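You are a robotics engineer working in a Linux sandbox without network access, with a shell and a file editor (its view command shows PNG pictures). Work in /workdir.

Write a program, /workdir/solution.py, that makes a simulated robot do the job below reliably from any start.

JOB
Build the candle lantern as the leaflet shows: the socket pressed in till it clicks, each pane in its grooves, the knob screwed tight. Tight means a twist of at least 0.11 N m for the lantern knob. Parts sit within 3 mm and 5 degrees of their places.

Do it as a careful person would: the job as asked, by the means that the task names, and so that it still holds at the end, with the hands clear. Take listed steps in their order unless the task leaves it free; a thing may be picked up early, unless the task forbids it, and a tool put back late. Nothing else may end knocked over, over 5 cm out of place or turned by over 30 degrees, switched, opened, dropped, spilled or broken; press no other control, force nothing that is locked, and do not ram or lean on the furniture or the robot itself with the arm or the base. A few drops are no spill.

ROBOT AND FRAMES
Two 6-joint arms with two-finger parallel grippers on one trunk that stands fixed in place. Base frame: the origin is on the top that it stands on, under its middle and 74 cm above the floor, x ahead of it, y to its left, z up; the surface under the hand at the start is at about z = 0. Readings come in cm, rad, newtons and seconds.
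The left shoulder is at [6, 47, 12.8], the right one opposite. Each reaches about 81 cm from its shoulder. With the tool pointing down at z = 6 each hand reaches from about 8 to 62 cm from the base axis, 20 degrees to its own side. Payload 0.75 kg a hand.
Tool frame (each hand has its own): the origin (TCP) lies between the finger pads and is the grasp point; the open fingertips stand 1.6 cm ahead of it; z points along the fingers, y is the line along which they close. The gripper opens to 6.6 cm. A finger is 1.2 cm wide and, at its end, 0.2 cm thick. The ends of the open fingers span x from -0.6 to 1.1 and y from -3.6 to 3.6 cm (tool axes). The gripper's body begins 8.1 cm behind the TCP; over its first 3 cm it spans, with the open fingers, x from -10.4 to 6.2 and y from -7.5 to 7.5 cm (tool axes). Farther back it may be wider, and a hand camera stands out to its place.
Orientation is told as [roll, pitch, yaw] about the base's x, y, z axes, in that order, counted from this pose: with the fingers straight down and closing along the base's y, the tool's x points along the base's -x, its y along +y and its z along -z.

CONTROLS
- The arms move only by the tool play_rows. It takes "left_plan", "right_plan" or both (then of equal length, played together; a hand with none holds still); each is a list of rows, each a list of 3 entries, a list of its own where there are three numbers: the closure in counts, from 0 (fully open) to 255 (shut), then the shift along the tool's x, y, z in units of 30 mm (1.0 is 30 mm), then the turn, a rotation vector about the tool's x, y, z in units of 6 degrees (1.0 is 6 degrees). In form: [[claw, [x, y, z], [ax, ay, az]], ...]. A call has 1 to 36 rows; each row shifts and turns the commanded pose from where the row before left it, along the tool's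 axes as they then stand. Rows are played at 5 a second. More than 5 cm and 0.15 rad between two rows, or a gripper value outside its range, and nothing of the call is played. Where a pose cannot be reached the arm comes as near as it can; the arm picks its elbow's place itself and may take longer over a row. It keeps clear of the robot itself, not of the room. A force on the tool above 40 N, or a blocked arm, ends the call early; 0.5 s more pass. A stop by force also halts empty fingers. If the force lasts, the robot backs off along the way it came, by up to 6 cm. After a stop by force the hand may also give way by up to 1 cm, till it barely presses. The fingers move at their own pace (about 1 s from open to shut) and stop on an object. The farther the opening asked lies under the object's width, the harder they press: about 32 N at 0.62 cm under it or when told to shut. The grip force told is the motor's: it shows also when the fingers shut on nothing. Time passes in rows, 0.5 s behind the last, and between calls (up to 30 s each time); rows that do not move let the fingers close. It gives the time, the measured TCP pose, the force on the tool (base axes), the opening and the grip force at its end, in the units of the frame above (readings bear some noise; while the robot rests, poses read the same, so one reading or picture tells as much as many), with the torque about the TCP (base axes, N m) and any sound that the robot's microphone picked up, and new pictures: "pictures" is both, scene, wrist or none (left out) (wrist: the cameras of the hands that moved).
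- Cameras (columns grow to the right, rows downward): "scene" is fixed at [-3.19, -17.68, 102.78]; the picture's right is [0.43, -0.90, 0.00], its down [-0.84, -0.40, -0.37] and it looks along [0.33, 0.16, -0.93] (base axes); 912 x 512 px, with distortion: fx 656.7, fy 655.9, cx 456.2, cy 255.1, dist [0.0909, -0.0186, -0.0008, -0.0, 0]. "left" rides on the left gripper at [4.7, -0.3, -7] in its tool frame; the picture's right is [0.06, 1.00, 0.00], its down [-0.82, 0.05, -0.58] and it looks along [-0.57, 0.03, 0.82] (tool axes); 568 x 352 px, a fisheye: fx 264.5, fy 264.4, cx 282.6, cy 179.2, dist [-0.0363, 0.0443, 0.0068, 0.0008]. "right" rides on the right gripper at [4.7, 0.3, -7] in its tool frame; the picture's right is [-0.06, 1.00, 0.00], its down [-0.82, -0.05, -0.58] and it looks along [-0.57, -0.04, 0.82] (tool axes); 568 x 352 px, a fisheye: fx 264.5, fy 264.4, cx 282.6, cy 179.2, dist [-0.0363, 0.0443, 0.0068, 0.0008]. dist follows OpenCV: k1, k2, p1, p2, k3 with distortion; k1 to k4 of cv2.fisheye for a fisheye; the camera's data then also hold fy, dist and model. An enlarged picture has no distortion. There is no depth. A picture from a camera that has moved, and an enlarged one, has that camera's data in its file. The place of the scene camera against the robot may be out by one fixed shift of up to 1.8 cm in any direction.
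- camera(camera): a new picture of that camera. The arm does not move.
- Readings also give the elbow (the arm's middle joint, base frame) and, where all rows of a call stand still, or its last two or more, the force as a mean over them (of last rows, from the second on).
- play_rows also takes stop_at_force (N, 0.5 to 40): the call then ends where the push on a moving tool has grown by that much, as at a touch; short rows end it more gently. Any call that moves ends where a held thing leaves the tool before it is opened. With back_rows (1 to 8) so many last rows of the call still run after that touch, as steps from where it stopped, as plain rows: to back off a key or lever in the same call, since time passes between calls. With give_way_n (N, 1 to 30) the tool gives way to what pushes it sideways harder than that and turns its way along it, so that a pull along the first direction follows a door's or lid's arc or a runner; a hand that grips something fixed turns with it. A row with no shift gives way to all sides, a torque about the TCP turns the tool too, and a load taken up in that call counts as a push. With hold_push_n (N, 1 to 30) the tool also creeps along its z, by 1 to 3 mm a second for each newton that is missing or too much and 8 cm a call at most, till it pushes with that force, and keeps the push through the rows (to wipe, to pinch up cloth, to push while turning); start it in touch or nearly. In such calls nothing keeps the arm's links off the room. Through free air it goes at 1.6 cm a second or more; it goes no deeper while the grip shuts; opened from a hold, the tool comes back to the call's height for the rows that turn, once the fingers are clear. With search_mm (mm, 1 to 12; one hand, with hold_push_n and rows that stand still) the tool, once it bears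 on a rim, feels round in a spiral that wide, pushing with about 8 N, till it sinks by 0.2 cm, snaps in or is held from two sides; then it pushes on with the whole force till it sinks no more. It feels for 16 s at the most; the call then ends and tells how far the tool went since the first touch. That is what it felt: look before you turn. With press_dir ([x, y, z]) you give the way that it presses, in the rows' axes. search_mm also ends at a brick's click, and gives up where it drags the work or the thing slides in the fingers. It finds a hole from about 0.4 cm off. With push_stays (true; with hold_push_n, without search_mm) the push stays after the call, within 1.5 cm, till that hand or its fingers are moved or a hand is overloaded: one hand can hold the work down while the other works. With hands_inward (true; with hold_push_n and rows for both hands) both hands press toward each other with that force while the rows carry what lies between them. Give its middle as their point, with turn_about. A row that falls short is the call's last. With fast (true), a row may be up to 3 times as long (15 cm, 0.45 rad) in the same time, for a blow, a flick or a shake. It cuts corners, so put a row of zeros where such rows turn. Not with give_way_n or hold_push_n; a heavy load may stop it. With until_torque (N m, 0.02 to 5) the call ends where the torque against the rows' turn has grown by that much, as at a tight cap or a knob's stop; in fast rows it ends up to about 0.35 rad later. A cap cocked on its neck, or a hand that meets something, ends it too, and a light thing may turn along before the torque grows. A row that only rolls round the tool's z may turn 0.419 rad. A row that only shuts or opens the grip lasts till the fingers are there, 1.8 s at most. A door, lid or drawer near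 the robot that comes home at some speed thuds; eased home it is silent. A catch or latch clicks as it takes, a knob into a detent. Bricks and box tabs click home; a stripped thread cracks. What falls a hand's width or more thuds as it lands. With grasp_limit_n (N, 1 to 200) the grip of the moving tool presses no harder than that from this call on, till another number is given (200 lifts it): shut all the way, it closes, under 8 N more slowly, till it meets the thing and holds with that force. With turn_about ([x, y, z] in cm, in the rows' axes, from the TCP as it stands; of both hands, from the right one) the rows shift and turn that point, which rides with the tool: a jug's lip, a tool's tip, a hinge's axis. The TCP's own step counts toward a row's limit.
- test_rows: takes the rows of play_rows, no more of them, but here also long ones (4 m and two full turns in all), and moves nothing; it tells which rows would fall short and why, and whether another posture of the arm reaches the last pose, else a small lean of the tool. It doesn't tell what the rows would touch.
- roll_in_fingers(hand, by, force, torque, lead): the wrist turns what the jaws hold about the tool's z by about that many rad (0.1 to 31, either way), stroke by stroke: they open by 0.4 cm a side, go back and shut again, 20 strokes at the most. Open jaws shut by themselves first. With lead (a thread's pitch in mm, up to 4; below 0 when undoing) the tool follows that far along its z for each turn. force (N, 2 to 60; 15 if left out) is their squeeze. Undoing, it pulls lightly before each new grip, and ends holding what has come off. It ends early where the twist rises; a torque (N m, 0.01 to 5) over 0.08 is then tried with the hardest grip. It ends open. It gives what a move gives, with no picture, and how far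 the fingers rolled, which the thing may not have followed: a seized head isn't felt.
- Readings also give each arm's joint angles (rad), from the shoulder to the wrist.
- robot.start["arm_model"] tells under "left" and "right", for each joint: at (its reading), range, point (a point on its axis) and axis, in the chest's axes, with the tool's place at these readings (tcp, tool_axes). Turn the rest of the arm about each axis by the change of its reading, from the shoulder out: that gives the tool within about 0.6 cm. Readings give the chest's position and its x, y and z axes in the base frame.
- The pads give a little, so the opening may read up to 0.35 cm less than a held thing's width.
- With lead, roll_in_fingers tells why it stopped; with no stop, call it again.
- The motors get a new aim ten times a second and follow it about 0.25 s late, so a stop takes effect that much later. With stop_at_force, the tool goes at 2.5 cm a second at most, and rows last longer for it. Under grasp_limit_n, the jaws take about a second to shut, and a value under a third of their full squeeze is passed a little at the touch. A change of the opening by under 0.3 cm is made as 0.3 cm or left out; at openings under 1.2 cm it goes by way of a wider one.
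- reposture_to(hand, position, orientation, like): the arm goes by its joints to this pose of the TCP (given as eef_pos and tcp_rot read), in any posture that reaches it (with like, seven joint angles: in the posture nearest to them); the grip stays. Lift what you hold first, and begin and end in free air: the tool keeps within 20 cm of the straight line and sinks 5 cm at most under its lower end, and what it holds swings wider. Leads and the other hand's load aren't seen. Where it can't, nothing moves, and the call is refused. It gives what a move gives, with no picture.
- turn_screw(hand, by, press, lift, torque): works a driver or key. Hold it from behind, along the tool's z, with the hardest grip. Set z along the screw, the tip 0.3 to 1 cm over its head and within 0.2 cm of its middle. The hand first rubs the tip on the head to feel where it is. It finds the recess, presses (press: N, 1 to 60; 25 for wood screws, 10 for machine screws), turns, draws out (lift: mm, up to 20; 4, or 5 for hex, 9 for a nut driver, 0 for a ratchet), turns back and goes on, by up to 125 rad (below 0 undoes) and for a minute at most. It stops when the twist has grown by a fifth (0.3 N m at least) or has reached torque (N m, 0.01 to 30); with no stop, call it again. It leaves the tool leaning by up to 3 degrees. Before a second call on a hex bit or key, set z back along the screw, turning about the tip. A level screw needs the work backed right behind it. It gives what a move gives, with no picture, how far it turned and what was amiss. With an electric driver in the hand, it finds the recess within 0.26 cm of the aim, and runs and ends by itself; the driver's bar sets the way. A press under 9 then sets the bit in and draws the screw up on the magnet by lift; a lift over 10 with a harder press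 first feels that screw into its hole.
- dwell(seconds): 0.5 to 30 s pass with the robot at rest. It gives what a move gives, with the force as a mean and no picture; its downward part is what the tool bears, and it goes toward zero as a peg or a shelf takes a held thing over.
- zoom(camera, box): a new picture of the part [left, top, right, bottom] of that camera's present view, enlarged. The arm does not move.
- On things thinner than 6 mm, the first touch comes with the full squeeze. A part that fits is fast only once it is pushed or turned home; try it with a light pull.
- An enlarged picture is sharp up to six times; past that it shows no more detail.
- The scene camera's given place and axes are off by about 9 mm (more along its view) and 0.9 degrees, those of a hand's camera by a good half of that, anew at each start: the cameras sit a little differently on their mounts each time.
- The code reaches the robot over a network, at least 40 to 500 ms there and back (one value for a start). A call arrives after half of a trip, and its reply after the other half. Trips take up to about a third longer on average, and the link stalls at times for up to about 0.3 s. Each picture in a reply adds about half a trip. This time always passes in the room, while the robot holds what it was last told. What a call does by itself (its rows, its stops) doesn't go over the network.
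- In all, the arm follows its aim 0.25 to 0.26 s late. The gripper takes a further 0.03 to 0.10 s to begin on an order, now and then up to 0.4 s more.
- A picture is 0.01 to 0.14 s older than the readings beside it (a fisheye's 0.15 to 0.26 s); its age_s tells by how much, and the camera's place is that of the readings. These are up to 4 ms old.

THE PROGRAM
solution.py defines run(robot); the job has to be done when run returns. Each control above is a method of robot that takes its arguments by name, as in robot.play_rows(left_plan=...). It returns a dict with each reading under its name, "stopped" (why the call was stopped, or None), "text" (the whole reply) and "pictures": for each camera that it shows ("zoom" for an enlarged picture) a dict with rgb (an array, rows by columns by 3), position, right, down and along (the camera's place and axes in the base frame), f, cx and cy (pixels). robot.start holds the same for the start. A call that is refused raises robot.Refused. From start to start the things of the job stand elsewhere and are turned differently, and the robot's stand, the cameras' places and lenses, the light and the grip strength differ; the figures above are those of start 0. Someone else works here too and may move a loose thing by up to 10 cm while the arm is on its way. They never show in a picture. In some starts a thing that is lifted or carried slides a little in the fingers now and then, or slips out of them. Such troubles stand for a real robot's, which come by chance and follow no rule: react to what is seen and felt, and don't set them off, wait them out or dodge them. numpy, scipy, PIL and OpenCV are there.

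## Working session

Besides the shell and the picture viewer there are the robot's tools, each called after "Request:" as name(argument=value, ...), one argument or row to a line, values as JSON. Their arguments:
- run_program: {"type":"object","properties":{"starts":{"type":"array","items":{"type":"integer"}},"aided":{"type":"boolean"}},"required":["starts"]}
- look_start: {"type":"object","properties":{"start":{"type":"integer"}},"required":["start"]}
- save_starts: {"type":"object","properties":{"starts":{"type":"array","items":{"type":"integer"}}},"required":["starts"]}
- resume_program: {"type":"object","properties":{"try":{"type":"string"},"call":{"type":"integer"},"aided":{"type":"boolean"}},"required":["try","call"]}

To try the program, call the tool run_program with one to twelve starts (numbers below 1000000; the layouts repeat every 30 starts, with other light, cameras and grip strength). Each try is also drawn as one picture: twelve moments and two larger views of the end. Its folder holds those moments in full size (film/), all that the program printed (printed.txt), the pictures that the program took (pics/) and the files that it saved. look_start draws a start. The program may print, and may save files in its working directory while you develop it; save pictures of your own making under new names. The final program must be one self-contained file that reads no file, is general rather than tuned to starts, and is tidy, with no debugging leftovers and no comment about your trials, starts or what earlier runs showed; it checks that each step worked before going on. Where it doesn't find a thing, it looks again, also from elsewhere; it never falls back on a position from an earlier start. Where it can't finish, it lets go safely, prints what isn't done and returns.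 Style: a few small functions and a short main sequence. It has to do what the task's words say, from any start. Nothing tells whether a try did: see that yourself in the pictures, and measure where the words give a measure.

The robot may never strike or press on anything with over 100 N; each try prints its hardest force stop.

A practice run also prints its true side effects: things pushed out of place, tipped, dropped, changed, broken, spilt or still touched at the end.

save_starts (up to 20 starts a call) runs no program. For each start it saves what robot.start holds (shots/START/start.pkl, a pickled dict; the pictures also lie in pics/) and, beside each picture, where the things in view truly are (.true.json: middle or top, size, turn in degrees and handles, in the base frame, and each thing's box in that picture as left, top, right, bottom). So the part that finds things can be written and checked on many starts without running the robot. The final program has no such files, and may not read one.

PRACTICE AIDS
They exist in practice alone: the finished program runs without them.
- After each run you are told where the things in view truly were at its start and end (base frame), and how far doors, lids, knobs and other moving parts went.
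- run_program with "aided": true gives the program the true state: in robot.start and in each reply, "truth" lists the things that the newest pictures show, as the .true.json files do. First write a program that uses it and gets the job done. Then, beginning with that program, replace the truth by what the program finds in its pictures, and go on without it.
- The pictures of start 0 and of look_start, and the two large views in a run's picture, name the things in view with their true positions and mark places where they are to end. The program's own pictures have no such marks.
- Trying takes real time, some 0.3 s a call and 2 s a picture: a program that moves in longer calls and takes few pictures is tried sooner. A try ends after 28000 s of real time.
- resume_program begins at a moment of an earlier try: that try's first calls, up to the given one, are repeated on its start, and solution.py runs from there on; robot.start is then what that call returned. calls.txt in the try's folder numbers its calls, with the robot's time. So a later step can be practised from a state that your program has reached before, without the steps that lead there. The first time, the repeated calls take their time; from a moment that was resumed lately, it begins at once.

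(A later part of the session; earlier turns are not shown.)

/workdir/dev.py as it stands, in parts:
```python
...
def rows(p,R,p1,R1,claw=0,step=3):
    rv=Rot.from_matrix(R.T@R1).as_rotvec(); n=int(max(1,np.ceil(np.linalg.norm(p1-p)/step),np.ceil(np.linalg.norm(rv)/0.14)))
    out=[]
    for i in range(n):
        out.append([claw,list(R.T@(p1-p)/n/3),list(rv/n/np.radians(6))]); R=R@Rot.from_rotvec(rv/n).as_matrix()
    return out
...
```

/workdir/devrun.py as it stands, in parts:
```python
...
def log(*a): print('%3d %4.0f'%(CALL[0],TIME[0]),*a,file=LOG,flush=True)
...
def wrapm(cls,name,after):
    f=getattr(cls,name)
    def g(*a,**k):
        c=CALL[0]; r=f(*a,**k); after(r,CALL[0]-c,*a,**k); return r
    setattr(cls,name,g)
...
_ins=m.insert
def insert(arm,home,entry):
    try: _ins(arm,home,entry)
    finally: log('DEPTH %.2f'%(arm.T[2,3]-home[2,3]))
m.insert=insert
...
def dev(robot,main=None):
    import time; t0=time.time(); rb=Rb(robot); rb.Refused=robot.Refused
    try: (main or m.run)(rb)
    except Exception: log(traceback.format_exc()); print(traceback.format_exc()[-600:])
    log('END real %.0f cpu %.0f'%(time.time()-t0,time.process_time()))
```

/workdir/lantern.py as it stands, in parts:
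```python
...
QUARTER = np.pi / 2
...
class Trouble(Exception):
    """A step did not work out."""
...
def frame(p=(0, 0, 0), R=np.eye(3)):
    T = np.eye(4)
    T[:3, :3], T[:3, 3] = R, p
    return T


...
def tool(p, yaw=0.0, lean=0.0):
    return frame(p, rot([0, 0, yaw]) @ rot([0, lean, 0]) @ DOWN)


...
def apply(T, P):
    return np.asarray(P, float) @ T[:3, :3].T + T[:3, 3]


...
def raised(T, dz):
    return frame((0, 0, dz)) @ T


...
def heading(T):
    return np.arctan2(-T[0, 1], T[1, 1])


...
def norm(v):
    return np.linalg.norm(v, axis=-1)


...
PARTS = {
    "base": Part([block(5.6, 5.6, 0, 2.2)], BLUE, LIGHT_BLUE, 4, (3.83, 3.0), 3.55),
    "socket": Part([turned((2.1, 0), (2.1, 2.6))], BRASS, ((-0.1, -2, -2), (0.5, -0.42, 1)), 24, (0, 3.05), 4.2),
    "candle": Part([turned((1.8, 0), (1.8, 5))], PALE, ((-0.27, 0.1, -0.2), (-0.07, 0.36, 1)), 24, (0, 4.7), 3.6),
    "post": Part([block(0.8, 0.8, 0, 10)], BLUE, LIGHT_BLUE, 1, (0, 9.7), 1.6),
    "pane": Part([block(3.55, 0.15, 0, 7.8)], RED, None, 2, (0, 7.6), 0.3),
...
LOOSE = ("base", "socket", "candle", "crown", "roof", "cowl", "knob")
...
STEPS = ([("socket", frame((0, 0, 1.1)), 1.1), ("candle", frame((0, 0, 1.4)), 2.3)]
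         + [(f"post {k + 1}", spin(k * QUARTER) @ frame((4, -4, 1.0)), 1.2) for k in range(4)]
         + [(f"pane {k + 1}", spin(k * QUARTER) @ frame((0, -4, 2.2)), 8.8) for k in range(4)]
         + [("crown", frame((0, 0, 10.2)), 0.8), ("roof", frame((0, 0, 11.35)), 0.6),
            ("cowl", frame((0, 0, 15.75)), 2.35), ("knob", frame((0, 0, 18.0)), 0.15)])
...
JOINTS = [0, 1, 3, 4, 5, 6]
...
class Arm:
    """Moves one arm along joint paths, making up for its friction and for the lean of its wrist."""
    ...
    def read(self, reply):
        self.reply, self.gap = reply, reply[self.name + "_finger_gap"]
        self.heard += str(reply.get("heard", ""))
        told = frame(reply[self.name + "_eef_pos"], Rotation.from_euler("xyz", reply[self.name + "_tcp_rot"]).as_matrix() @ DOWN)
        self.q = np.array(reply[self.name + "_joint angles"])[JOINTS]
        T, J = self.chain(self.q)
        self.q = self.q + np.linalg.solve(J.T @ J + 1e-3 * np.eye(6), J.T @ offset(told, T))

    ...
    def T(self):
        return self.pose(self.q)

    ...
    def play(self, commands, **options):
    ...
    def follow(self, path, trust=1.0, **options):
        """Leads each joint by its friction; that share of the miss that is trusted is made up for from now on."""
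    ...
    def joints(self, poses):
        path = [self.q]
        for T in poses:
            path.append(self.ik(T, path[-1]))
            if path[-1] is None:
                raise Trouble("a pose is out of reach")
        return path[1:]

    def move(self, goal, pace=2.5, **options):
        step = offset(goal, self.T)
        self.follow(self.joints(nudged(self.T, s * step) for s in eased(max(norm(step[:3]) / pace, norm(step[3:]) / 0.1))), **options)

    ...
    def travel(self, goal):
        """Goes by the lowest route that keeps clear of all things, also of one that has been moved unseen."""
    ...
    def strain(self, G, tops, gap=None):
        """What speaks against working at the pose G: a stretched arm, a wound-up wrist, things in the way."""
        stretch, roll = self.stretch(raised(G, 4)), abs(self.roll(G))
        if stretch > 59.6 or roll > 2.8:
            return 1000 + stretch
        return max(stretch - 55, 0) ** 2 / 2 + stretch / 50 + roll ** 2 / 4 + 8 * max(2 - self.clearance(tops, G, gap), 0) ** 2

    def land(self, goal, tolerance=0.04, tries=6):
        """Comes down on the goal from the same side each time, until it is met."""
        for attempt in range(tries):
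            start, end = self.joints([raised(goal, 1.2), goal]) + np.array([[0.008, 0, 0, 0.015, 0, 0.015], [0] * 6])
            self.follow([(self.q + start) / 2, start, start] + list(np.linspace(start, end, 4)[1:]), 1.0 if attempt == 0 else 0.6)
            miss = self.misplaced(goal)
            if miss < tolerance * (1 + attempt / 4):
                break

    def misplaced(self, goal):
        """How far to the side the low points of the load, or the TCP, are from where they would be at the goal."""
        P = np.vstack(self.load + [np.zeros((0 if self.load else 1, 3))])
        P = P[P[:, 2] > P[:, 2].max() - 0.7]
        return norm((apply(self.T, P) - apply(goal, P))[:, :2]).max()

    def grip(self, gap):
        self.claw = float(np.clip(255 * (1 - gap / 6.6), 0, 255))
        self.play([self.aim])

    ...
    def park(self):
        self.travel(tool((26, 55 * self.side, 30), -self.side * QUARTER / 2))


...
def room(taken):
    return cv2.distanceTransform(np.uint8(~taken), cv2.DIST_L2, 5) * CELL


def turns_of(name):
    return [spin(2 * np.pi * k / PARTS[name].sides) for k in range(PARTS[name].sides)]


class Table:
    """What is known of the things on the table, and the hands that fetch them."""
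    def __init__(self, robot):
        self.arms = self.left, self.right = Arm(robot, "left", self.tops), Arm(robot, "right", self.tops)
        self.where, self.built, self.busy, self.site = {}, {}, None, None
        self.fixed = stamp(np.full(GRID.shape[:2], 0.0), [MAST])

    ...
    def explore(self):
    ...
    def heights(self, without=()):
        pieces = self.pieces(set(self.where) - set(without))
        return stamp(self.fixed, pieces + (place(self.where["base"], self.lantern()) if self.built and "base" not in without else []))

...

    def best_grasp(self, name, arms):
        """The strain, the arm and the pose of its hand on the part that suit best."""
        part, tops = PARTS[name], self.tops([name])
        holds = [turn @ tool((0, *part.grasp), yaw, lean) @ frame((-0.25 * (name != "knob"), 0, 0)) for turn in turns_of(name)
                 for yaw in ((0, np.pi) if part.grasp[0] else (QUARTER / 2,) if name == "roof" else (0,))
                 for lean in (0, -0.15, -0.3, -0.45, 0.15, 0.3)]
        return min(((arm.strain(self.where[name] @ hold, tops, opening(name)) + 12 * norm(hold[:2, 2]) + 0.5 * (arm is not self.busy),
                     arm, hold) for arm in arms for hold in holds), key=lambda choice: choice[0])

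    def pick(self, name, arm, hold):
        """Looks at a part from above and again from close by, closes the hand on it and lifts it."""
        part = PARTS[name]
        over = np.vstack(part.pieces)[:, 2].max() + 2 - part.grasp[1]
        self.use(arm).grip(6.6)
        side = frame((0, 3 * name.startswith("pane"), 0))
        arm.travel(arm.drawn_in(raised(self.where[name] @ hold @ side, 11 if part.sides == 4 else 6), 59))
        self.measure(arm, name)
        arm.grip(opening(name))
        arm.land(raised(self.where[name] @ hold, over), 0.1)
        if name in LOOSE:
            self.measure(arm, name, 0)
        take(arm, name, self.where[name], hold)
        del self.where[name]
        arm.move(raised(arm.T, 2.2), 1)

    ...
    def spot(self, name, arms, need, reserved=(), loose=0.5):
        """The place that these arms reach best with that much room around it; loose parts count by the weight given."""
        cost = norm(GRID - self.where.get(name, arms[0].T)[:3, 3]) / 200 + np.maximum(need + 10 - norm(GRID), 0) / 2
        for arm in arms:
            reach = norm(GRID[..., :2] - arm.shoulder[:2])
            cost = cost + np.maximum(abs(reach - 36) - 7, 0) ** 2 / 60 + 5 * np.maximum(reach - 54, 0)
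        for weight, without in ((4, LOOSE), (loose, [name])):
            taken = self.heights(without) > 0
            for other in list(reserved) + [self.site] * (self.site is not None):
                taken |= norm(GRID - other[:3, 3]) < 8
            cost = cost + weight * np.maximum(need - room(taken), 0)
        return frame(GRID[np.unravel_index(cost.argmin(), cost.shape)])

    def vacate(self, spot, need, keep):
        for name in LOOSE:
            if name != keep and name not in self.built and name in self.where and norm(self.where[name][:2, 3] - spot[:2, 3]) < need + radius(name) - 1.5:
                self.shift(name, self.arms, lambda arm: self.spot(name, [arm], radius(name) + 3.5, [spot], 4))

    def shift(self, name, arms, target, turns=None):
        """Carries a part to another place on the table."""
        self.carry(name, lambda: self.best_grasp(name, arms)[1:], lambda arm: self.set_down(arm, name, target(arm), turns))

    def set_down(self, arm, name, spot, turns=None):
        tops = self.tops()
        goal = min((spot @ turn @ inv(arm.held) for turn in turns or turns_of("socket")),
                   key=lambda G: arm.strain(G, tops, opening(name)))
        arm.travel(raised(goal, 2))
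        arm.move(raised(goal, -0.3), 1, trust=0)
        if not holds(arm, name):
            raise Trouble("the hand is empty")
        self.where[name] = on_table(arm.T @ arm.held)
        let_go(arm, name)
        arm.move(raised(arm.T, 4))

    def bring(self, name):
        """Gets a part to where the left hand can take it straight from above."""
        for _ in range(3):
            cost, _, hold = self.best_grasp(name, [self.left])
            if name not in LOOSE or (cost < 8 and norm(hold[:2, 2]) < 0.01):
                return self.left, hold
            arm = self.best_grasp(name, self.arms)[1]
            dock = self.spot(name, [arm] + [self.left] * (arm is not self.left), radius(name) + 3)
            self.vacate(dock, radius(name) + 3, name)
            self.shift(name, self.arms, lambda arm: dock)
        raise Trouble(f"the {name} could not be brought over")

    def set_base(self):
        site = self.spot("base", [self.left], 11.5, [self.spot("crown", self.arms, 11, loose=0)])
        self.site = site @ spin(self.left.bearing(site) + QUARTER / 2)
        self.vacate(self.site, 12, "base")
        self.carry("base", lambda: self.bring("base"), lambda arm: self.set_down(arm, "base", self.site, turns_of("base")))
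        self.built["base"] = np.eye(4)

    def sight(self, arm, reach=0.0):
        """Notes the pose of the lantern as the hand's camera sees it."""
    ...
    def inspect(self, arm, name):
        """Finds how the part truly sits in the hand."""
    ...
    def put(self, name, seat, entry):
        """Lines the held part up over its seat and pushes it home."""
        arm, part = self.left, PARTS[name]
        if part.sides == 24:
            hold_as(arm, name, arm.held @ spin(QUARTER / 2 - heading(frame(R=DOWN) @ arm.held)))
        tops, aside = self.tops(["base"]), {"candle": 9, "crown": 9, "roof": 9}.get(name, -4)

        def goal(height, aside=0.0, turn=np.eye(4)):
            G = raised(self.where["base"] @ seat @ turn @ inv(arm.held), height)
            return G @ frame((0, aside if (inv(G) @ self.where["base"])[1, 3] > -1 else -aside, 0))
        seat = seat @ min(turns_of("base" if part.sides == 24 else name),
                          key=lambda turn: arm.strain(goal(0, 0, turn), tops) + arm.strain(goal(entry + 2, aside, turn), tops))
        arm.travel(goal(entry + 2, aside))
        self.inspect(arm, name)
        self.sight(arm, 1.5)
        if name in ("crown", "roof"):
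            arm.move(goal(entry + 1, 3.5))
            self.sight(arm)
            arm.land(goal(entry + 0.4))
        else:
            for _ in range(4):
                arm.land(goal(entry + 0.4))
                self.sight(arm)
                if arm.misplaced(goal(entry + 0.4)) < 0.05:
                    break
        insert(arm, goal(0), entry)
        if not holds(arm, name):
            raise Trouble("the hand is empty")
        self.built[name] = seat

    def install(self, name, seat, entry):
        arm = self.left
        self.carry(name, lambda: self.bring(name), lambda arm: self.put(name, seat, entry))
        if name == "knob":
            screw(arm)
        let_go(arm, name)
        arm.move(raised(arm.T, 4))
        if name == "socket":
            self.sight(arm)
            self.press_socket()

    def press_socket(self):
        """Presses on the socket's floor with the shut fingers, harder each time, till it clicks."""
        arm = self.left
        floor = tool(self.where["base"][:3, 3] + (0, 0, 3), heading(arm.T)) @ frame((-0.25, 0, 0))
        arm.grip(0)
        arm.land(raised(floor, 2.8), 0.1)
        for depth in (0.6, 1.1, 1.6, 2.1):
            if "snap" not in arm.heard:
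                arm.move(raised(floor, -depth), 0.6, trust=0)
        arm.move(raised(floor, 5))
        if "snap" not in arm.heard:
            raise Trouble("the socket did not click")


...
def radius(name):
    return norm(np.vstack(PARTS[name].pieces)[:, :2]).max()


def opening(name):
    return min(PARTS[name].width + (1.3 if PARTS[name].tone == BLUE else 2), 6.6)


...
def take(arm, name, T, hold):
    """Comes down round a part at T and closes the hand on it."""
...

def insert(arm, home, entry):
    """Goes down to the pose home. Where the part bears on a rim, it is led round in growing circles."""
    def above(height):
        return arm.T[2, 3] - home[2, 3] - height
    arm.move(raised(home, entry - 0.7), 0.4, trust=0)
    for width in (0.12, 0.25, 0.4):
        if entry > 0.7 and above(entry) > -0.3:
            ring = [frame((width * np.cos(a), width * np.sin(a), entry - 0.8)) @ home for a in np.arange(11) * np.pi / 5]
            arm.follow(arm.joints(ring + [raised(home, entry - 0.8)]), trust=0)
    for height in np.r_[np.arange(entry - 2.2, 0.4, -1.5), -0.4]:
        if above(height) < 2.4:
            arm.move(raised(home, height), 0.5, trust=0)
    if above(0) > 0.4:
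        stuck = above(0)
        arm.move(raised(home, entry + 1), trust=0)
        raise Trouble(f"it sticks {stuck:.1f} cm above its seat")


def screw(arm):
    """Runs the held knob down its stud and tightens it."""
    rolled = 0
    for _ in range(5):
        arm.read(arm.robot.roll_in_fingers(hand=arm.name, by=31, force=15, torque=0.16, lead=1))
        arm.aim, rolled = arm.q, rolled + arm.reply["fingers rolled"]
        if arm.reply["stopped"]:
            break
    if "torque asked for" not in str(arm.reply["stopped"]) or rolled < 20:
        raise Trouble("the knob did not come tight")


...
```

```bash
cd /workdir && cat runs/031*/log.txt | cut -c10-170
```

```text
 grip left 0.0 24.6 [28.92 -0.89 20.38]
T1 vertical
raw [  2.3 -14.5   9.5  -2.7  -3.    0.3] [11.89, 12.76, 19.19] [-0.004, -0.007, -0.553]
raw [  4.3 -15.5  11.5  -2.7  -4.    0.3] [11.87, 12.77, 19.2] [-0.005, -0.009, -0.553]
raw [  4.3 -15.5  12.5  -2.7  -6.    0.3] [11.87, 12.78, 19.2] [-0.005, -0.009, -0.553]
raw [  6.3 -15.5  12.5  -3.7  -6.    2.3] [11.81, 12.79, 19.15] [-0.003, -0.009, -0.555]
raw [  6.3 -17.5   9.5  -3.7  -3.    2.3] [11.8, 12.73, 19.33] [-0.005, -0.01, -0.555]
raw [  6.3 -17.5   5.5  -3.7  -1.    2.3] [11.81, 12.7, 19.41] [-0.007, -0.01, -0.555]
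T2 lateral
raw [  6.3 -26.5  11.5  -3.7  -8.    2.3] [11.77, 12.76, 19.57] [-0.014, -0.018, -0.555]
raw [  8.3 -26.5  11.5  -3.7  -6.    4.3] [11.74, 12.79, 19.61] [-0.014, -0.018, -0.555]
raw [  6.3 -29.5  14.5  -3.7   1.    2.3] [11.78, 13.03, 19.59] [-0.009, -0.012, -0.555]
raw [  6.3 -28.5   9.5  -3.7  -4.    2.3] [11.82, 12.82, 19.67] [-0.014, -0.017, -0.555]
raw [  6.3 -28.5  14.5  -3.7  -4.    2.3] [11.79, 12.91, 19.58] [-0.011, -0.016, -0.555]
raw [  6.3 -29.5  11.5  -3.7  -3.    2.3] [11.8, 12.85, 19.68] [-0.012, -0.016, -0.555]
T3 random
raw [  6.3 -28.5  11.5  -3.7  -1.    2.3] [11.8, 12.84, 19.66] [-0.012, -0.016, -0.555]
raw [  6.3 -29.5  11.5  -3.7  -1.    2.3] [11.8, 12.87, 19.72] [-0.012, -0.016, -0.555]
raw [  6.3 -26.5  11.5  -3.7  -4.    2.3] [11.8, 12.81, 19.61] [-0.012, -0.016, -0.555]
raw [  6.3 -26.5  12.5  -3.7  -4.    2.3] [11.8, 12.86, 19.56] [-0.011, -0.016, -0.555]
raw [  6.3 -24.5   9.5  -3.7   1.    2.3] [11.79, 12.89, 19.59] [-0.007, -0.012, -0.555]
raw [  4.3 -24.5  11.5  -3.7  -6.    0.3] [11.87, 12.81, 19.53] [-0.012, -0.016, -0.555]
T4 rot
raw [  1.3 -28.5  23.5  -0.7 -15.   -2.7] [11.92, 12.95, 19.28] [-0.014, -0.013, -0.553]
raw [  8.3 -28.5  21.5  -3.7 -13.    5.3] [11.71, 12.88, 19.33] [-0.012, -0.017, -0.553]
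raw [  1.3 -29.5  18.5   1.3 -11.   -2.7] [11.9, 12.88, 19.52] [-0.019, -0.014, -0.552]
raw [  2.3 -29.5  14.5  -0.7 -10.    2.3] [11.82, 12.79, 19.56] [-0.018, -0.017, -0.551]
raw [  2.3 -28.5  14.5  -0.7 -15.   -4.7] [11.83, 12.75, 19.55] [-0.021, -0.019, -0.559]
raw [  6.3 -24.5  12.5  -2.7 -11.   -1.7] [11.74, 12.74, 19.45] [-0.016, -0.016, -0.558]
T5 tiny x .01 each x10
raw [  8.3 -24.5  12.5  -2.7 -10.   -1.7] [11.74, 12.77, 19.43] [-0.014, -0.016, -0.558]
raw [  8.3 -24.5  14.5  -2.7 -10.   -1.7] [11.73, 12.79, 19.4] [-0.012, -0.014, -0.559]
raw [ 11.3 -24.5  18.5  -2.7  -8.    2.3] [11.59, 12.84, 19.33] [-0.009, -0.012, -0.559]
raw [ 13.3 -24.5  21.5  -2.7  -8.    4.3] [11.53, 12.91, 19.25] [-0.007, -0.01, -0.56]
T6 x .04 each x10
raw [ 20.3 -26.5  28.5  -2.7  -8.   11.3] [11.26, 13.06, 19.05] [-0.002, -0.007, -0.558]
raw [ 27.3 -35.5  42.5  -3.7 -11.   19.3] [10.96, 13.38, 18.96] [-0.002, -0.005, -0.558]
raw [ 39.3 -43.5  49.5  -3.7 -13.   32.3] [10.51, 13.5, 19.02] [-0.003, -0.007, -0.559]
T7 tiny rot .0003 each x20
raw [ 41.3 -45.5  51.5  -3.7 -13.   32.3] [10.49, 13.56, 19.01] [-0.002, -0.007, -0.559]
raw [ 41.3 -45.5  52.5  -5.7 -13.   26.3] [10.52, 13.59, 19.03] [-0.002, -0.009, -0.566]
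raw [ 41.3 -47.5  54.5  -3.7 -15.   18.3] [10.48, 13.6, 19.01] [-0.003, -0.009, -0.574]
raw [ 41.3 -49.5  54.5  -3.7 -11.   12.3] [10.46, 13.67, 19.05] [-0.002, -0.007, -0.58]
END real 60 cpu 0
```

```bash
cd /workdir && cat > solution.py <<'EOF'
import sys; sys.path.insert(0,'/workdir')
from devrun import *
from lantern import *
def main(robot):
    t=Table(robot); L,R=t.arms; R.park(); L.grip(0)
    G=tool((12,12.5,19),-0.0); L.travel(G); end=L.joints([G])[0]
    def go(tag,rows,n=8):
        Q=[]
        for k in range(n):
            if callable(rows): rows()
            else: L.read(robot.play_rows(left_plan=[[255,[x/3 for x in r[:3]],[x/np.radians(6) for x in r[3:]]] for r in rows]))
            Q.append((np.array(L.reply['left_joint angles'])[JOINTS]-end)*1e3)
        Q=np.array(Q).round().astype(int); log(tag,'\n',Q.T)
    Z=[0]*6; e=lambda i,v:list(np.eye(6)[i]*v)
    go('E2 x fast',[e(0,.8),Z,e(0,-.4),e(0,-.4),Z])
    go('E3 x slow',[e(0,.8),Z]+[e(0,-.1)]*8+[Z])
    go('E4 rotx slow',[e(3,.04),Z]+[e(3,-.005)]*8+[Z])
    go('E4b roty fast',[e(4,.04),Z]+[e(4,-.02)]*2+[Z])
    s=L.joints([raised(G,1.2)])[0]+np.array([8,0,0,15,0,15])/1e3; a=L.aim
    go('E5 joint fast',lambda:L.play([s,s]+list(np.linspace(s,a,4)[1:])+[a]))
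    go('E6 joint slow',lambda:L.play([s,s]+list(np.linspace(s,a,10)[1:])+[a]))
def run(robot): dev(robot,main)
EOF
```

```text
(no output)
```

Request:
run_program(
  starts=[61],
)

```text
start 61: the program ran to its end; ended at 122 s after 51 calls; force stops 0; side effects: none; picture: runs/032_start61/film.png
truly, at the start (base frame, cm): lantern base middle [48.2, -49.7, 1.1], turned -88.0 degrees; votive candle middle [39.0, -6.4, 2.9], turned 11.0 degrees; grooved post middle [25.5, 18.9, 5.5], turned 90.0 degrees; amber pane middle [38.5, 18.8, 4.4], turned 0.0 degrees; grooved post middle [25.5, 14.3, 5.5], turned 90.0 degrees; amber pane middle [38.5, 14.4, 4.4], turned 0.0 degrees; grooved post middle [25.5, 9.7, 5.5], turned 90.0 degrees; amber pane middle [38.5, 9.8, 4.4], turned 0.0 degrees; grooved post middle [25.5, 5.1, 5.5], turned 90.0 degrees; amber pane middle [38.5, 5.0, 4.4], turned 0.0 degrees; crown frame middle [32.9, -21.3, 0.9], turned -152.0 degrees; lantern roof middle [21.4, -59.9, 3.4], turned 9.0 degrees; copper cowl middle [19.5, -24.2, 0.8], turned -115.0 degrees; candle socket middle [23.7, -6.0, 1.3], turned -11.0 degrees; lantern knob middle [16.4, -14.4, 1.2], turned 37.0 degrees; lantern leaflet middle [60.1, -15.7, 13.3], turned -86.0 degrees
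truly, at the end (base frame, cm): lantern base middle [48.2, -49.7, 1.1], turned -88.0 degrees; votive candle middle [39.0, -6.4, 2.9], turned 11.0 degrees; grooved post middle [25.5, 18.9, 5.5], turned 90.0 degrees; amber pane middle [38.5, 18.8, 4.4], turned 0.0 degrees; grooved post middle [25.5, 14.3, 5.5], turned 90.0 degrees; amber pane middle [38.5, 14.4, 4.4], turned 0.0 degrees; grooved post middle [25.5, 9.7, 5.5], turned 90.0 degrees; amber pane middle [38.5, 9.8, 4.4], turned 0.0 degrees; grooved post middle [25.5, 5.1, 5.5], turned 90.0 degrees; amber pane middle [38.5, 5.0, 4.4], turned 0.0 degrees; crown frame middle [32.9, -21.3, 0.9], turned -152.0 degrees; lantern roof middle [21.4, -59.9, 3.4], turned 9.0 degrees; copper cowl middle [19.5, -24.2, 0.8], turned -115.0 degrees; candle socket middle [23.7, -6.0, 1.3], turned -11.0 degrees; lantern knob middle [16.4, -14.4, 1.2], turned 37.0 degrees; pouring pan middle [26.5, 44.0, 1.1], turned -90.0 degrees
```

```bash
cd /workdir && cat runs/032*/log.txt
```

```text
  2    6  grip left 0.0 24.6 [28.92 -0.89 20.38]
 11   23 E2 x fast 
 [[  4   4   4   8   4   8   8  11]
 [-14 -14 -15 -15 -15 -15 -15 -15]
 [ 14  16  16  16  16  16  16  16]
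 [ -6  -6  -6  -6  -6  -6  -6  -6]
 [ -4  -6  -6  -6  -6  -6  -6  -6]
 [  9   9   9  10   9  10  10  14]]
 19   46 E3 x slow 
 [[  4   8   8   6   6   8   8   6]
 [-17 -17 -17 -17 -19 -19 -19 -19]
 [ 16  18  18  21  19  19  19  18]
 [ -6  -6  -6  -6  -8  -8  -8  -8]
 [ -6  -8 -10 -10 -10  -8  -8  -8]
 [  7  10  10  10   9  10  10   9]]
 27   68 E4 rotx slow 
 [[  2   2   2   4   4   2   2   2]
 [-29 -29 -28 -29 -28 -28 -28 -26]
 [ 25  26  26  25  26  23  26  23]
 [-11  -6  -6  -6  -6 -10  -4  -4]
 [-15 -11 -15  -8 -13  -8 -13 -11]
 [  9   3   3   5   5   5   3   5]]
 35   82 E4b roty fast 
 [[  1   2   2   1   2   1   1   1]
 [-17 -17 -17 -15 -15 -15 -15 -17]
 [ 14  12  12   7   9  11  12  14]
 [ -4  -6  -8  -4  -6  -3  -6  -6]
 [  1  -1   1   3  -1  -3  -8  -4]
 [  3   5   5   3   5   5   5   5]]
 43   97 E5 joint fast 
 [[  9   8   9   9   9   9  13   9]
 [-14 -12 -10 -10 -10  -8  -7  -7]
 [  7   2   9   9   9  11  14  16]
 [ -8 -10 -10 -11  -8  -4  -6  -6]
 [ -1   1  -6  -6  -6  -8 -13 -10]
 [ 12   9   9   9  16  14  17  16]]
 51  122 E6 joint slow 
 [[  8   9  11   8   8   6   6   9]
 [ -8  -8  -8  -8  -7  -8  -8  -8]
 [ 12  14  11  18   9  14  18  18]
 [-11 -11  -8 -11  -8  -8 -10  -6]
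 [-10  -8  -8 -13  -6  -8 -10 -11]
 [ 10   9  10   7  12  12   7   9]]
 51  122 END real 72 cpu 0
```

```bash
cd /workdir && cat > solution.py <<'EOF'
import sys; sys.path.insert(0,'/workdir')
from devrun import *
from lantern import *
def main(robot):
    t=Table(robot); L,R=t.arms; R.park(); L.grip(0)
    G=tool((12,12.5,19),0.0); L.travel(G); a=L.aim
    q0=L.joints([G])[0]; v=lambda h: a+L.joints([raised(G,h)])[0]-q0
    def e(): return np.r_[apply(L.T,(0,0,7.6))[:2]*10,heading(L.T)*35.5]
    def go(tag,bias,n,top=1.6,mid=1.0,wait=1,N=9):
        A=[];B=[]; b=np.array(bias)/1e3
        for k in range(N):
            L.play([v(top)+b]*2+[v((top+mid)/2)+b/2]*(top>mid)+[v(h) for h in np.linspace(mid,0,n+1)]+[a]*wait); A.append(e())
            L.play([v(h) for h in np.linspace(0,-.8,n+1)[1:]]+[v(-.8)]); B.append(e())
        A=np.array(A)[1:];B=np.array(B)[1:]; log(tag,'land',A.std(0),'cont',B.std(0),'diff',(B-A).std(0),'mean',(B-A).mean(0))
    go('W0 old   ',[8,0,0,15,0,15],1,1.2,0.01)
    go('W1 2stage',[15,0,0,20,0,20],3)
    go('W2 slow  ',[15,0,0,20,0,20],7)
    go('W3 plain ',[0]*6,3,1.2,1.2)
    go('W4 sh+   ',[15,35,0,20,0,20],3)
    go('W5 sh-   ',[15,-35,0,20,0,20],3)
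    go('W6 wait  ',[15,0,0,20,0,20],3,wait=6)
    go('W7 fast  ',[15,0,0,20,0,20],1)
def run(robot): dev(robot,main)
EOF
```

```text
(no output)
```

Request:
run_program(
  starts=[61,60],
)

```text
start 61: the program ran to its end; ended at 287 s after 147 calls; force stops 0; side effects: none; picture: runs/033_start61/film.png
truly, at the start (base frame, cm): lantern base middle [48.2, -49.7, 1.1], turned -88.0 degrees; votive candle middle [39.0, -6.4, 2.9], turned 11.0 degrees; grooved post middle [25.5, 18.9, 5.5], turned 90.0 degrees; amber pane middle [38.5, 18.8, 4.4], turned 0.0 degrees; grooved post middle [25.5, 14.3, 5.5], turned 90.0 degrees; amber pane middle [38.5, 14.4, 4.4], turned 0.0 degrees; grooved post middle [25.5, 9.7, 5.5], turned 90.0 degrees; amber pane middle [38.5, 9.8, 4.4], turned 0.0 degrees; grooved post middle [25.5, 5.1, 5.5], turned 90.0 degrees; amber pane middle [38.5, 5.0, 4.4], turned 0.0 degrees; crown frame middle [32.9, -21.3, 0.9], turned -152.0 degrees; lantern roof middle [21.4, -59.9, 3.4], turned 9.0 degrees; copper cowl middle [19.5, -24.2, 0.8], turned -115.0 degrees; candle socket middle [23.7, -6.0, 1.3], turned -11.0 degrees; lantern knob middle [16.4, -14.4, 1.2], turned 37.0 degrees; lantern leaflet middle [60.1, -15.7, 13.3], turned -86.0 degrees
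truly, at the end (base frame, cm): lantern base middle [48.2, -49.7, 1.1], turned -88.0 degrees; votive candle middle [39.0, -6.4, 2.9], turned 11.0 degrees; grooved post middle [25.5, 18.9, 5.5], turned 90.0 degrees; amber pane middle [38.5, 18.8, 4.4], turned 0.0 degrees; grooved post middle [25.5, 14.3, 5.5], turned 90.0 degrees; amber pane middle [38.5, 14.4, 4.4], turned 0.0 degrees; grooved post middle [25.5, 9.7, 5.5], turned 90.0 degrees; amber pane middle [38.5, 9.8, 4.4], turned 0.0 degrees; grooved post middle [25.5, 5.1, 5.5], turned 90.0 degrees; amber pane middle [38.5, 5.0, 4.4], turned 0.0 degrees; crown frame middle [32.9, -21.3, 0.9], turned -152.0 degrees; lantern roof middle [21.4, -59.9, 3.4], turned 9.0 degrees; copper cowl middle [19.5, -24.2, 0.8], turned -115.0 degrees; candle socket middle [23.7, -6.0, 1.3], turned -11.0 degrees; lantern knob middle [16.4, -14.4, 1.2], turned 37.0 degrees; pouring pan middle [26.5, 44.0, 1.1], turned -90.0 degrees

start 60: the program ran to its end; ended at 273 s after 147 calls; force stops 0; side effects: none; picture: runs/033_start60/film.png
truly, at the start (base frame, cm): lantern base middle [18.2, 2.6, 1.1], turned 154.0 degrees; votive candle middle [35.5, 5.1, 2.9], turned -1.0 degrees; grooved post middle [25.5, 33.9, 5.5], turned 90.0 degrees; amber pane middle [38.5, 33.8, 4.4], turned 0.0 degrees; grooved post middle [25.5, 29.3, 5.5], turned 90.0 degrees; amber pane middle [38.5, 29.4, 4.4], turned 0.0 degrees; grooved post middle [25.5, 24.7, 5.5], turned 90.0 degrees; amber pane middle [38.5, 24.8, 4.4], turned 0.0 degrees; grooved post middle [25.5, 20.1, 5.5], turned 90.0 degrees; amber pane middle [38.5, 20.0, 4.4], turned 0.0 degrees; crown frame middle [23.9, -26.3, 0.9], turned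 60.0 degrees; lantern roof middle [24.3, -43.8, 3.4], turned -69.0 degrees; copper cowl middle [43.4, -26.4, 0.8], turned -65.0 degrees; candle socket middle [30.5, -2.6, 1.3], turned 53.0 degrees; lantern knob middle [37.2, -7.0, 1.2], turned 24.0 degrees; lantern leaflet middle [62.1, 1.4, 13.3], turned -89.0 degrees
truly, at the end (base frame, cm): lantern base middle [18.2, 2.6, 1.1], turned 154.0 degrees; votive candle middle [35.5, 5.1, 2.9], turned -1.0 degrees; grooved post middle [25.5, 33.9, 5.5], turned 90.0 degrees; amber pane middle [38.5, 33.8, 4.4], turned 0.0 degrees; grooved post middle [25.5, 29.3, 5.5], turned 90.0 degrees; amber pane middle [38.5, 29.4, 4.4], turned 0.0 degrees; grooved post middle [25.5, 24.7, 5.5], turned 90.0 degrees; amber pane middle [38.5, 24.8, 4.4], turned 0.0 degrees; grooved post middle [25.5, 20.1, 5.5], turned 90.0 degrees; amber pane middle [38.5, 20.0, 4.4], turned 0.0 degrees; crown frame middle [23.9, -26.3, 0.9], turned 60.0 degrees; lantern roof middle [24.3, -43.8, 3.4], turned -69.0 degrees; copper cowl middle [43.4, -26.4, 0.8], turned -65.0 degrees; candle socket middle [30.5, -2.6, 1.3], turned 53.0 degrees; lantern knob middle [37.2, -7.0, 1.2], turned 24.0 degrees
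```

```bash
cd /workdir && cat runs/033*/log.txt
```

```text
  2    7  grip left 0.0 24.6 [36.18 36.39 25.97]
 21   35 W0 old    land [0.34 0.32 0.07] cont [0.28 0.56 0.07] diff [0.34 0.42 0.  ] mean [ 0.    0.07 -0.  ]
 39   67 W1 2stage land [0.65 0.3  0.07] cont [0.6  0.34 0.08] diff [0.42 0.34 0.03] mean [-0.07 -0.03  0.  ]
 57  113 W2 slow   land [0.76 0.45 0.1 ] cont [1.04 0.46 0.09] diff [0.34 0.63 0.02] mean [ 0.15 -0.15 -0.02]
 75  143 W3 plain  land [0.35 0.67 0.01] cont [0.27 0.25 0.  ] diff [0.14 0.65 0.01] mean [-0.11 -0.03 -0.01]
 93  175 W4 sh+    land [0.68 0.4  0.11] cont [0.77 0.56 0.11] diff [0.29 0.63 0.04] mean [ 0.17  0.03 -0.04]
111  207 W5 sh-    land [0.7  0.64 0.13] cont [0.66 0.51 0.12] diff [0.14 0.49 0.03] mean [ 0.04  0.02 -0.03]
129  248 W6 wait   land [0.56 0.33 0.09] cont [0.59 0.42 0.09] diff [0.35 0.45 0.08] mean [ 0.06 -0.04 -0.06]
147  273 W7 fast   land [0.43 0.57 0.1 ] cont [0.47 0.68 0.07] diff [0.38 0.71 0.05] mean [ 0.34  0.32 -0.01]
147  273 END real 185 cpu 2
  2    6  grip left 0.0 24.6 [28.79 -0.77 21.68]
 21   36 W0 old    land [0.56 0.6  0.04] cont [0.52 0.82 0.04] diff [0.28 0.46 0.  ] mean [ 0.16 -0.11 -0.  ]
 39   70 W1 2stage land [0.94 0.81 0.09] cont [0.76 0.72 0.09] diff [0.3  0.81 0.02] mean [ 0.17 -0.29 -0.  ]
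 57  118 W2 slow   land [0.77 0.73 0.1 ] cont [0.7  0.65 0.11] diff [0.17 0.5  0.02] mean [0.09 0.27 0.01]
 75  150 W3 plain  land [0.75 0.54 0.  ] cont [0.63 0.59 0.01] diff [0.23 0.53 0.01] mean [ 0.19 -0.28  0.  ]
 93  184 W4 sh+    land [0.85 0.31 0.04] cont [0.77 0.58 0.04] diff [0.44 0.75 0.04] mean [0.23 0.29 0.01]
111  217 W5 sh-    land [0.73 0.77 0.04] cont [0.75 0.64 0.04] diff [0.28 0.67 0.01] mean [ 0.21 -0.05  0.  ]
129  260 W6 wait   land [0.98 0.95 0.07] cont [0.87 0.54 0.08] diff [0.35 0.98 0.01] mean [ 0.31 -0.26 -0.01]
147  287 W7 fast   land [0.99 0.79 0.03] cont [0.75 0.9  0.03] diff [0.37 0.37 0.02] mean [ 0.36 -0.42  0.  ]
147  287 END real 191 cpu 2
```

```bash
cd /workdir
python - <<'EOF'
s=open('lantern.py').read()
def rep(a,b,n=1):
    global s
    assert s.count(a)>=1,a
    s=s.replace(a,b)
def between(a,b,new):
    global s
    i=s.index(a); j=s.index(b,i) if b else len(s)
    s=s[:i]+new+s[j:]
between('    def land(self','    def misplaced','''    def land(self, goal, tolerance=0.05):
        """Comes down on the goal from the same side each time, until it is met."""
        for attempt in range(10):
            start, end = self.joints([raised(goal, 1.2), goal]) + np.array([[0.008, 0, 0, 0.015, 0, 0.015], [0] * 6])
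            self.follow([(self.q + start) / 2, start, start] + list(np.linspace(start, end, 4)[1:]), max(1 / (1 + attempt), 0.3))
            if self.misplaced(goal) < tolerance + attempt * 0.006:
                break

    def sink(self, z):
        """Goes on straight down from a landing, to that height."""
        step = self.joints([raised(self.T, z - self.T[2, 3])])[0] - self.q
        self.play(list(self.aim + np.outer([0.25, 0.5, 0.75, 1, 1], step)))

''')
between('    def best_grasp','    def pick(','''    def best_grasp(self, name, arms, detour=0):
        """The arm and the pose of its hand on the part that suit best. All but an upright left hand cost the detour."""
        part, tops = PARTS[name], self.tops([name])
        holds = [turn @ tool((0, *part.grasp), yaw, lean) @ frame((-0.25 * (name != "knob"), 0, 0)) for turn in turns_of(name)
                 for yaw in ((0, np.pi) if part.grasp[0] else (QUARTER / 2,) if name == "roof" else (0,))
                 for lean in (0, -0.15, -0.3, -0.45, 0.15, 0.3)]

        def cost(arm, hold):
            return (arm.strain(self.where[name] @ hold, tops, opening(name)) + 12 * norm(hold[:2, 2])
                    + 0.5 * (arm is not self.busy) + detour * (arm is not self.left or hold[2, 2] > -0.999))
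        return min(((arm, hold) for arm in arms for hold in holds), key=lambda choice: cost(*choice))

''')
rep("lambda: self.best_grasp(name, arms)[1:]","lambda: self.best_grasp(name, arms)")
between('    def bring(self','    def set_base','''    def bring(self, name):
        """Gets a part to where the left hand can take it straight from above, and gives that grasp."""
        if name not in LOOSE:
            return self.best_grasp(name, [self.left])
        for detour in (8, 30, 100):
            arm, hold = self.best_grasp(name, self.arms, detour)
            if arm is self.left and hold[2, 2] < -0.999:
                return arm, hold
            dock = self.spot(name, [self.left] + [arm] * (arm is self.right), radius(name) + 3)
            self.vacate(dock, radius(name) + 3, name)
            self.shift(name, [arm], lambda arm: dock)
        raise Trouble(f"the {name} could not be brought over")

''')
rep('''            cost = cost + weight * np.maximum(need - room(taken), 0)
''','''            cost = cost + weight * np.maximum(need - room(taken), 0)
        cost = cost + 2 * np.maximum(10.5 - room(self.heights(LOOSE[1:]) > 7.5), 0)
''')
rep('''        take(arm, name, self.where[name], hold)
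        del self.where[name]
''','''        take(arm, name, self.where[name], hold)
        self.source = name, self.where.pop(name)
''')
rep("self.where, self.built, self.busy, self.site = {}, {}, None, None","self.where, self.built, self.busy, self.site, self.source = {}, {}, None, None, None")
between('        arm.travel(goal(entry + 2, aside))','    def install','''        arm.travel(goal(entry + 2, aside))
        self.inspect(arm, name)
        self.sight(arm, 1.5)
        for attempt in range(4):
            if name in ("crown", "roof"):
                arm.move(goal(entry + 1, 3.5))
            elif attempt == 0:
                arm.land(goal(entry + 0.4), 0.4)
            else:
                arm.move(goal(entry + 0.6))
            self.sight(arm)
            arm.land(frame(np.r_[np.random.normal(0, 0.02 * attempt, 2), 0]) @ goal(entry + 0.4))
            if insert(arm, goal(0), entry) and holds(arm, name):
                self.built[name] = seat
                return
            arm.move(goal(entry + 1), 1, trust=0)
        raise Trouble(f"the {name} does not go in")

''')
between('def insert(arm','def screw','''def insert(arm, home, entry):
    """Goes down to the pose home in stages, as long as nothing is in the way. Tells whether it got there."""
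    def above():
        return arm.T[2, 3] - home[2, 3]
    arm.sink(home[2, 3] + entry - 0.7)
    if above() > max(entry - 0.35, 0.45):
        return False
    for height in np.r_[np.arange(entry - 2.7, 0.4, -2), -0.5]:
        arm.move(raised(home, height), 0.6, trust=0)
        if above() > max(height, 0) + 0.45:
            return False
    return True


''')
between('def run(robot)',None,'''def run(robot):
    table = Table(robot)
    try:
        table.explore()
        table.set_base()
        for step in STEPS:
            table.install(*step)
        print("The lantern is built.")
    except (Trouble, robot.Refused) as trouble:
        print(f"Stopped: {trouble}. Not done:", ", ".join(name for name, *_ in STEPS if name not in table.built))
    table.withdraw()
''')
rep('''    def press_socket(self):''','''    def withdraw(self):
        """Puts back what is still held and takes the hand away."""
        try:
            if self.busy.load:
                self.set_down(self.busy, *self.source, [np.eye(4)])
            self.busy.park()
        except Trouble as trouble:
            print(f"The hand is not parked: {trouble}.")

    def press_socket(self):''')
rep("        arm.travel(raised(goal, 2))\n        arm.move(raised(goal, -0.3), 1, trust=0)","        arm.travel(raised(goal, 2.5))\n        arm.move(raised(goal, -0.3), 1, trust=0)")
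open('lantern.py','w').write(s)
d=open('devrun.py').read()
d=d.replace("    try: _ins(arm,home,entry)\n    finally: log('DEPTH %.2f'%(arm.T[2,3]-home[2,3]))","    r=_ins(arm,home,entry); log('DEPTH' if r else 'MISSED','%.2f'%(arm.T[2,3]-home[2,3]),'off %.2f'%arm.misplaced(home)); return r")
d+='''wrapm(m.Arm,'sink',lambda r,n,s,z: log(' sink dz %.2f'%(s.T[2,3]-z),'F',s.reply[s.name+'_wrist_force']))
'''
open('devrun.py','w').write(d)
open('solution.py','w').write('''import sys; sys.path.insert(0,'/workdir')
from devrun import dev
def run(robot): dev(robot)
''')
EOF
cat > tmp/sum.py <<'EOF'
import sys,glob,re
for d in sorted(glob.glob('/workdir/runs/%s*'%sys.argv[1])):
    o=[];nm=''
    for l in open(d+'/log.txt'):
        w=l.split()
        if len(w)<3: continue
        if w[2]=='PICK':
            nm=w[3]+(w[4] if w[4].isdigit() else ''); o.append('|'+nm[:4]+nm[4:][-1:]*nm[-1].isdigit()+('R' if ' right ' in l else ''))
        elif w[2]=='DEPTH': o.append(w[3])
        elif w[2]=='MISSED': o.append('MISS@%s(%s,%s)'%(w[0],w[3],w[5]))
        elif w[2]=='TROUBLE': o.append('!!@%s '%w[0]+re.sub(r'\s+',' ',l[l.index("(")+1:].strip()))
        elif w[2]=='SOUND': o.append(w[-1])
        elif w[2]=='TEXT' and 'rolled' in l: o.append('r'+l.split('rolled: ')[1][:4]+('S' if 'stopped' in l else ''))
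        elif w[2]=='STOPPED' and 'left the tool' not in l and 'torque asked' not in l: o.append('STOP@%s %s'%(w[0],' '.join(w[3:16])))
        elif w[2]=='END' or 'Traceback' in l: o.append(l.strip())
    print(d[14:],' '.join(o))
EOF
python tmp/sum.py 028 2>&1 | cut -c1-400
```

```text
028_start60 |base |sockR |sock snap -0.06 |cand -0.02 |post1 0.17 |post2 -0.09 |post3 -0.06 |post4 -0.05 |pane1 -0.05 |pane2 -0.05 |pane3 0.31 |pane4 -0.01 |crowR |crow -0.10 |roofR !!@431 'a part slipped from the fingers') right [ 24.66 -44.15 7.08] 0.49 |roofR |roof 0.08 |cowlR |cowl 0.15 |knobR |knob -0.11 r18.3 r15.8 r4.04S 561 1178 END real 1120 cpu 31
028_start61 |sockR |baseR |base |sockR |sock snap -0.12 |candR |cand -0.26 |post1 -0.14 |post2 -0.14 |post3 -0.09 |post4 -0.02 |pane1 -0.15 |pane2 -0.14 |pane3 -0.07 |pane4 !!@439 'the lantern is not seen') left [ 8.56 9.89 20.06] 0.17 !!@443 'the lantern is not seen') left [ 8.87 9.56 20.24] 0.17 !!@447 'the lantern is not seen') left [ 8.85 9.84 20.25] 0.17 !!@451 'the lantern is not seen') left
028_start62 |base |sock |sock !!@79 'a part slipped from the fingers') left [21.38 6.75 12.95] 3.06 |sock |sock 114  236 END real 172 cpu 21
```

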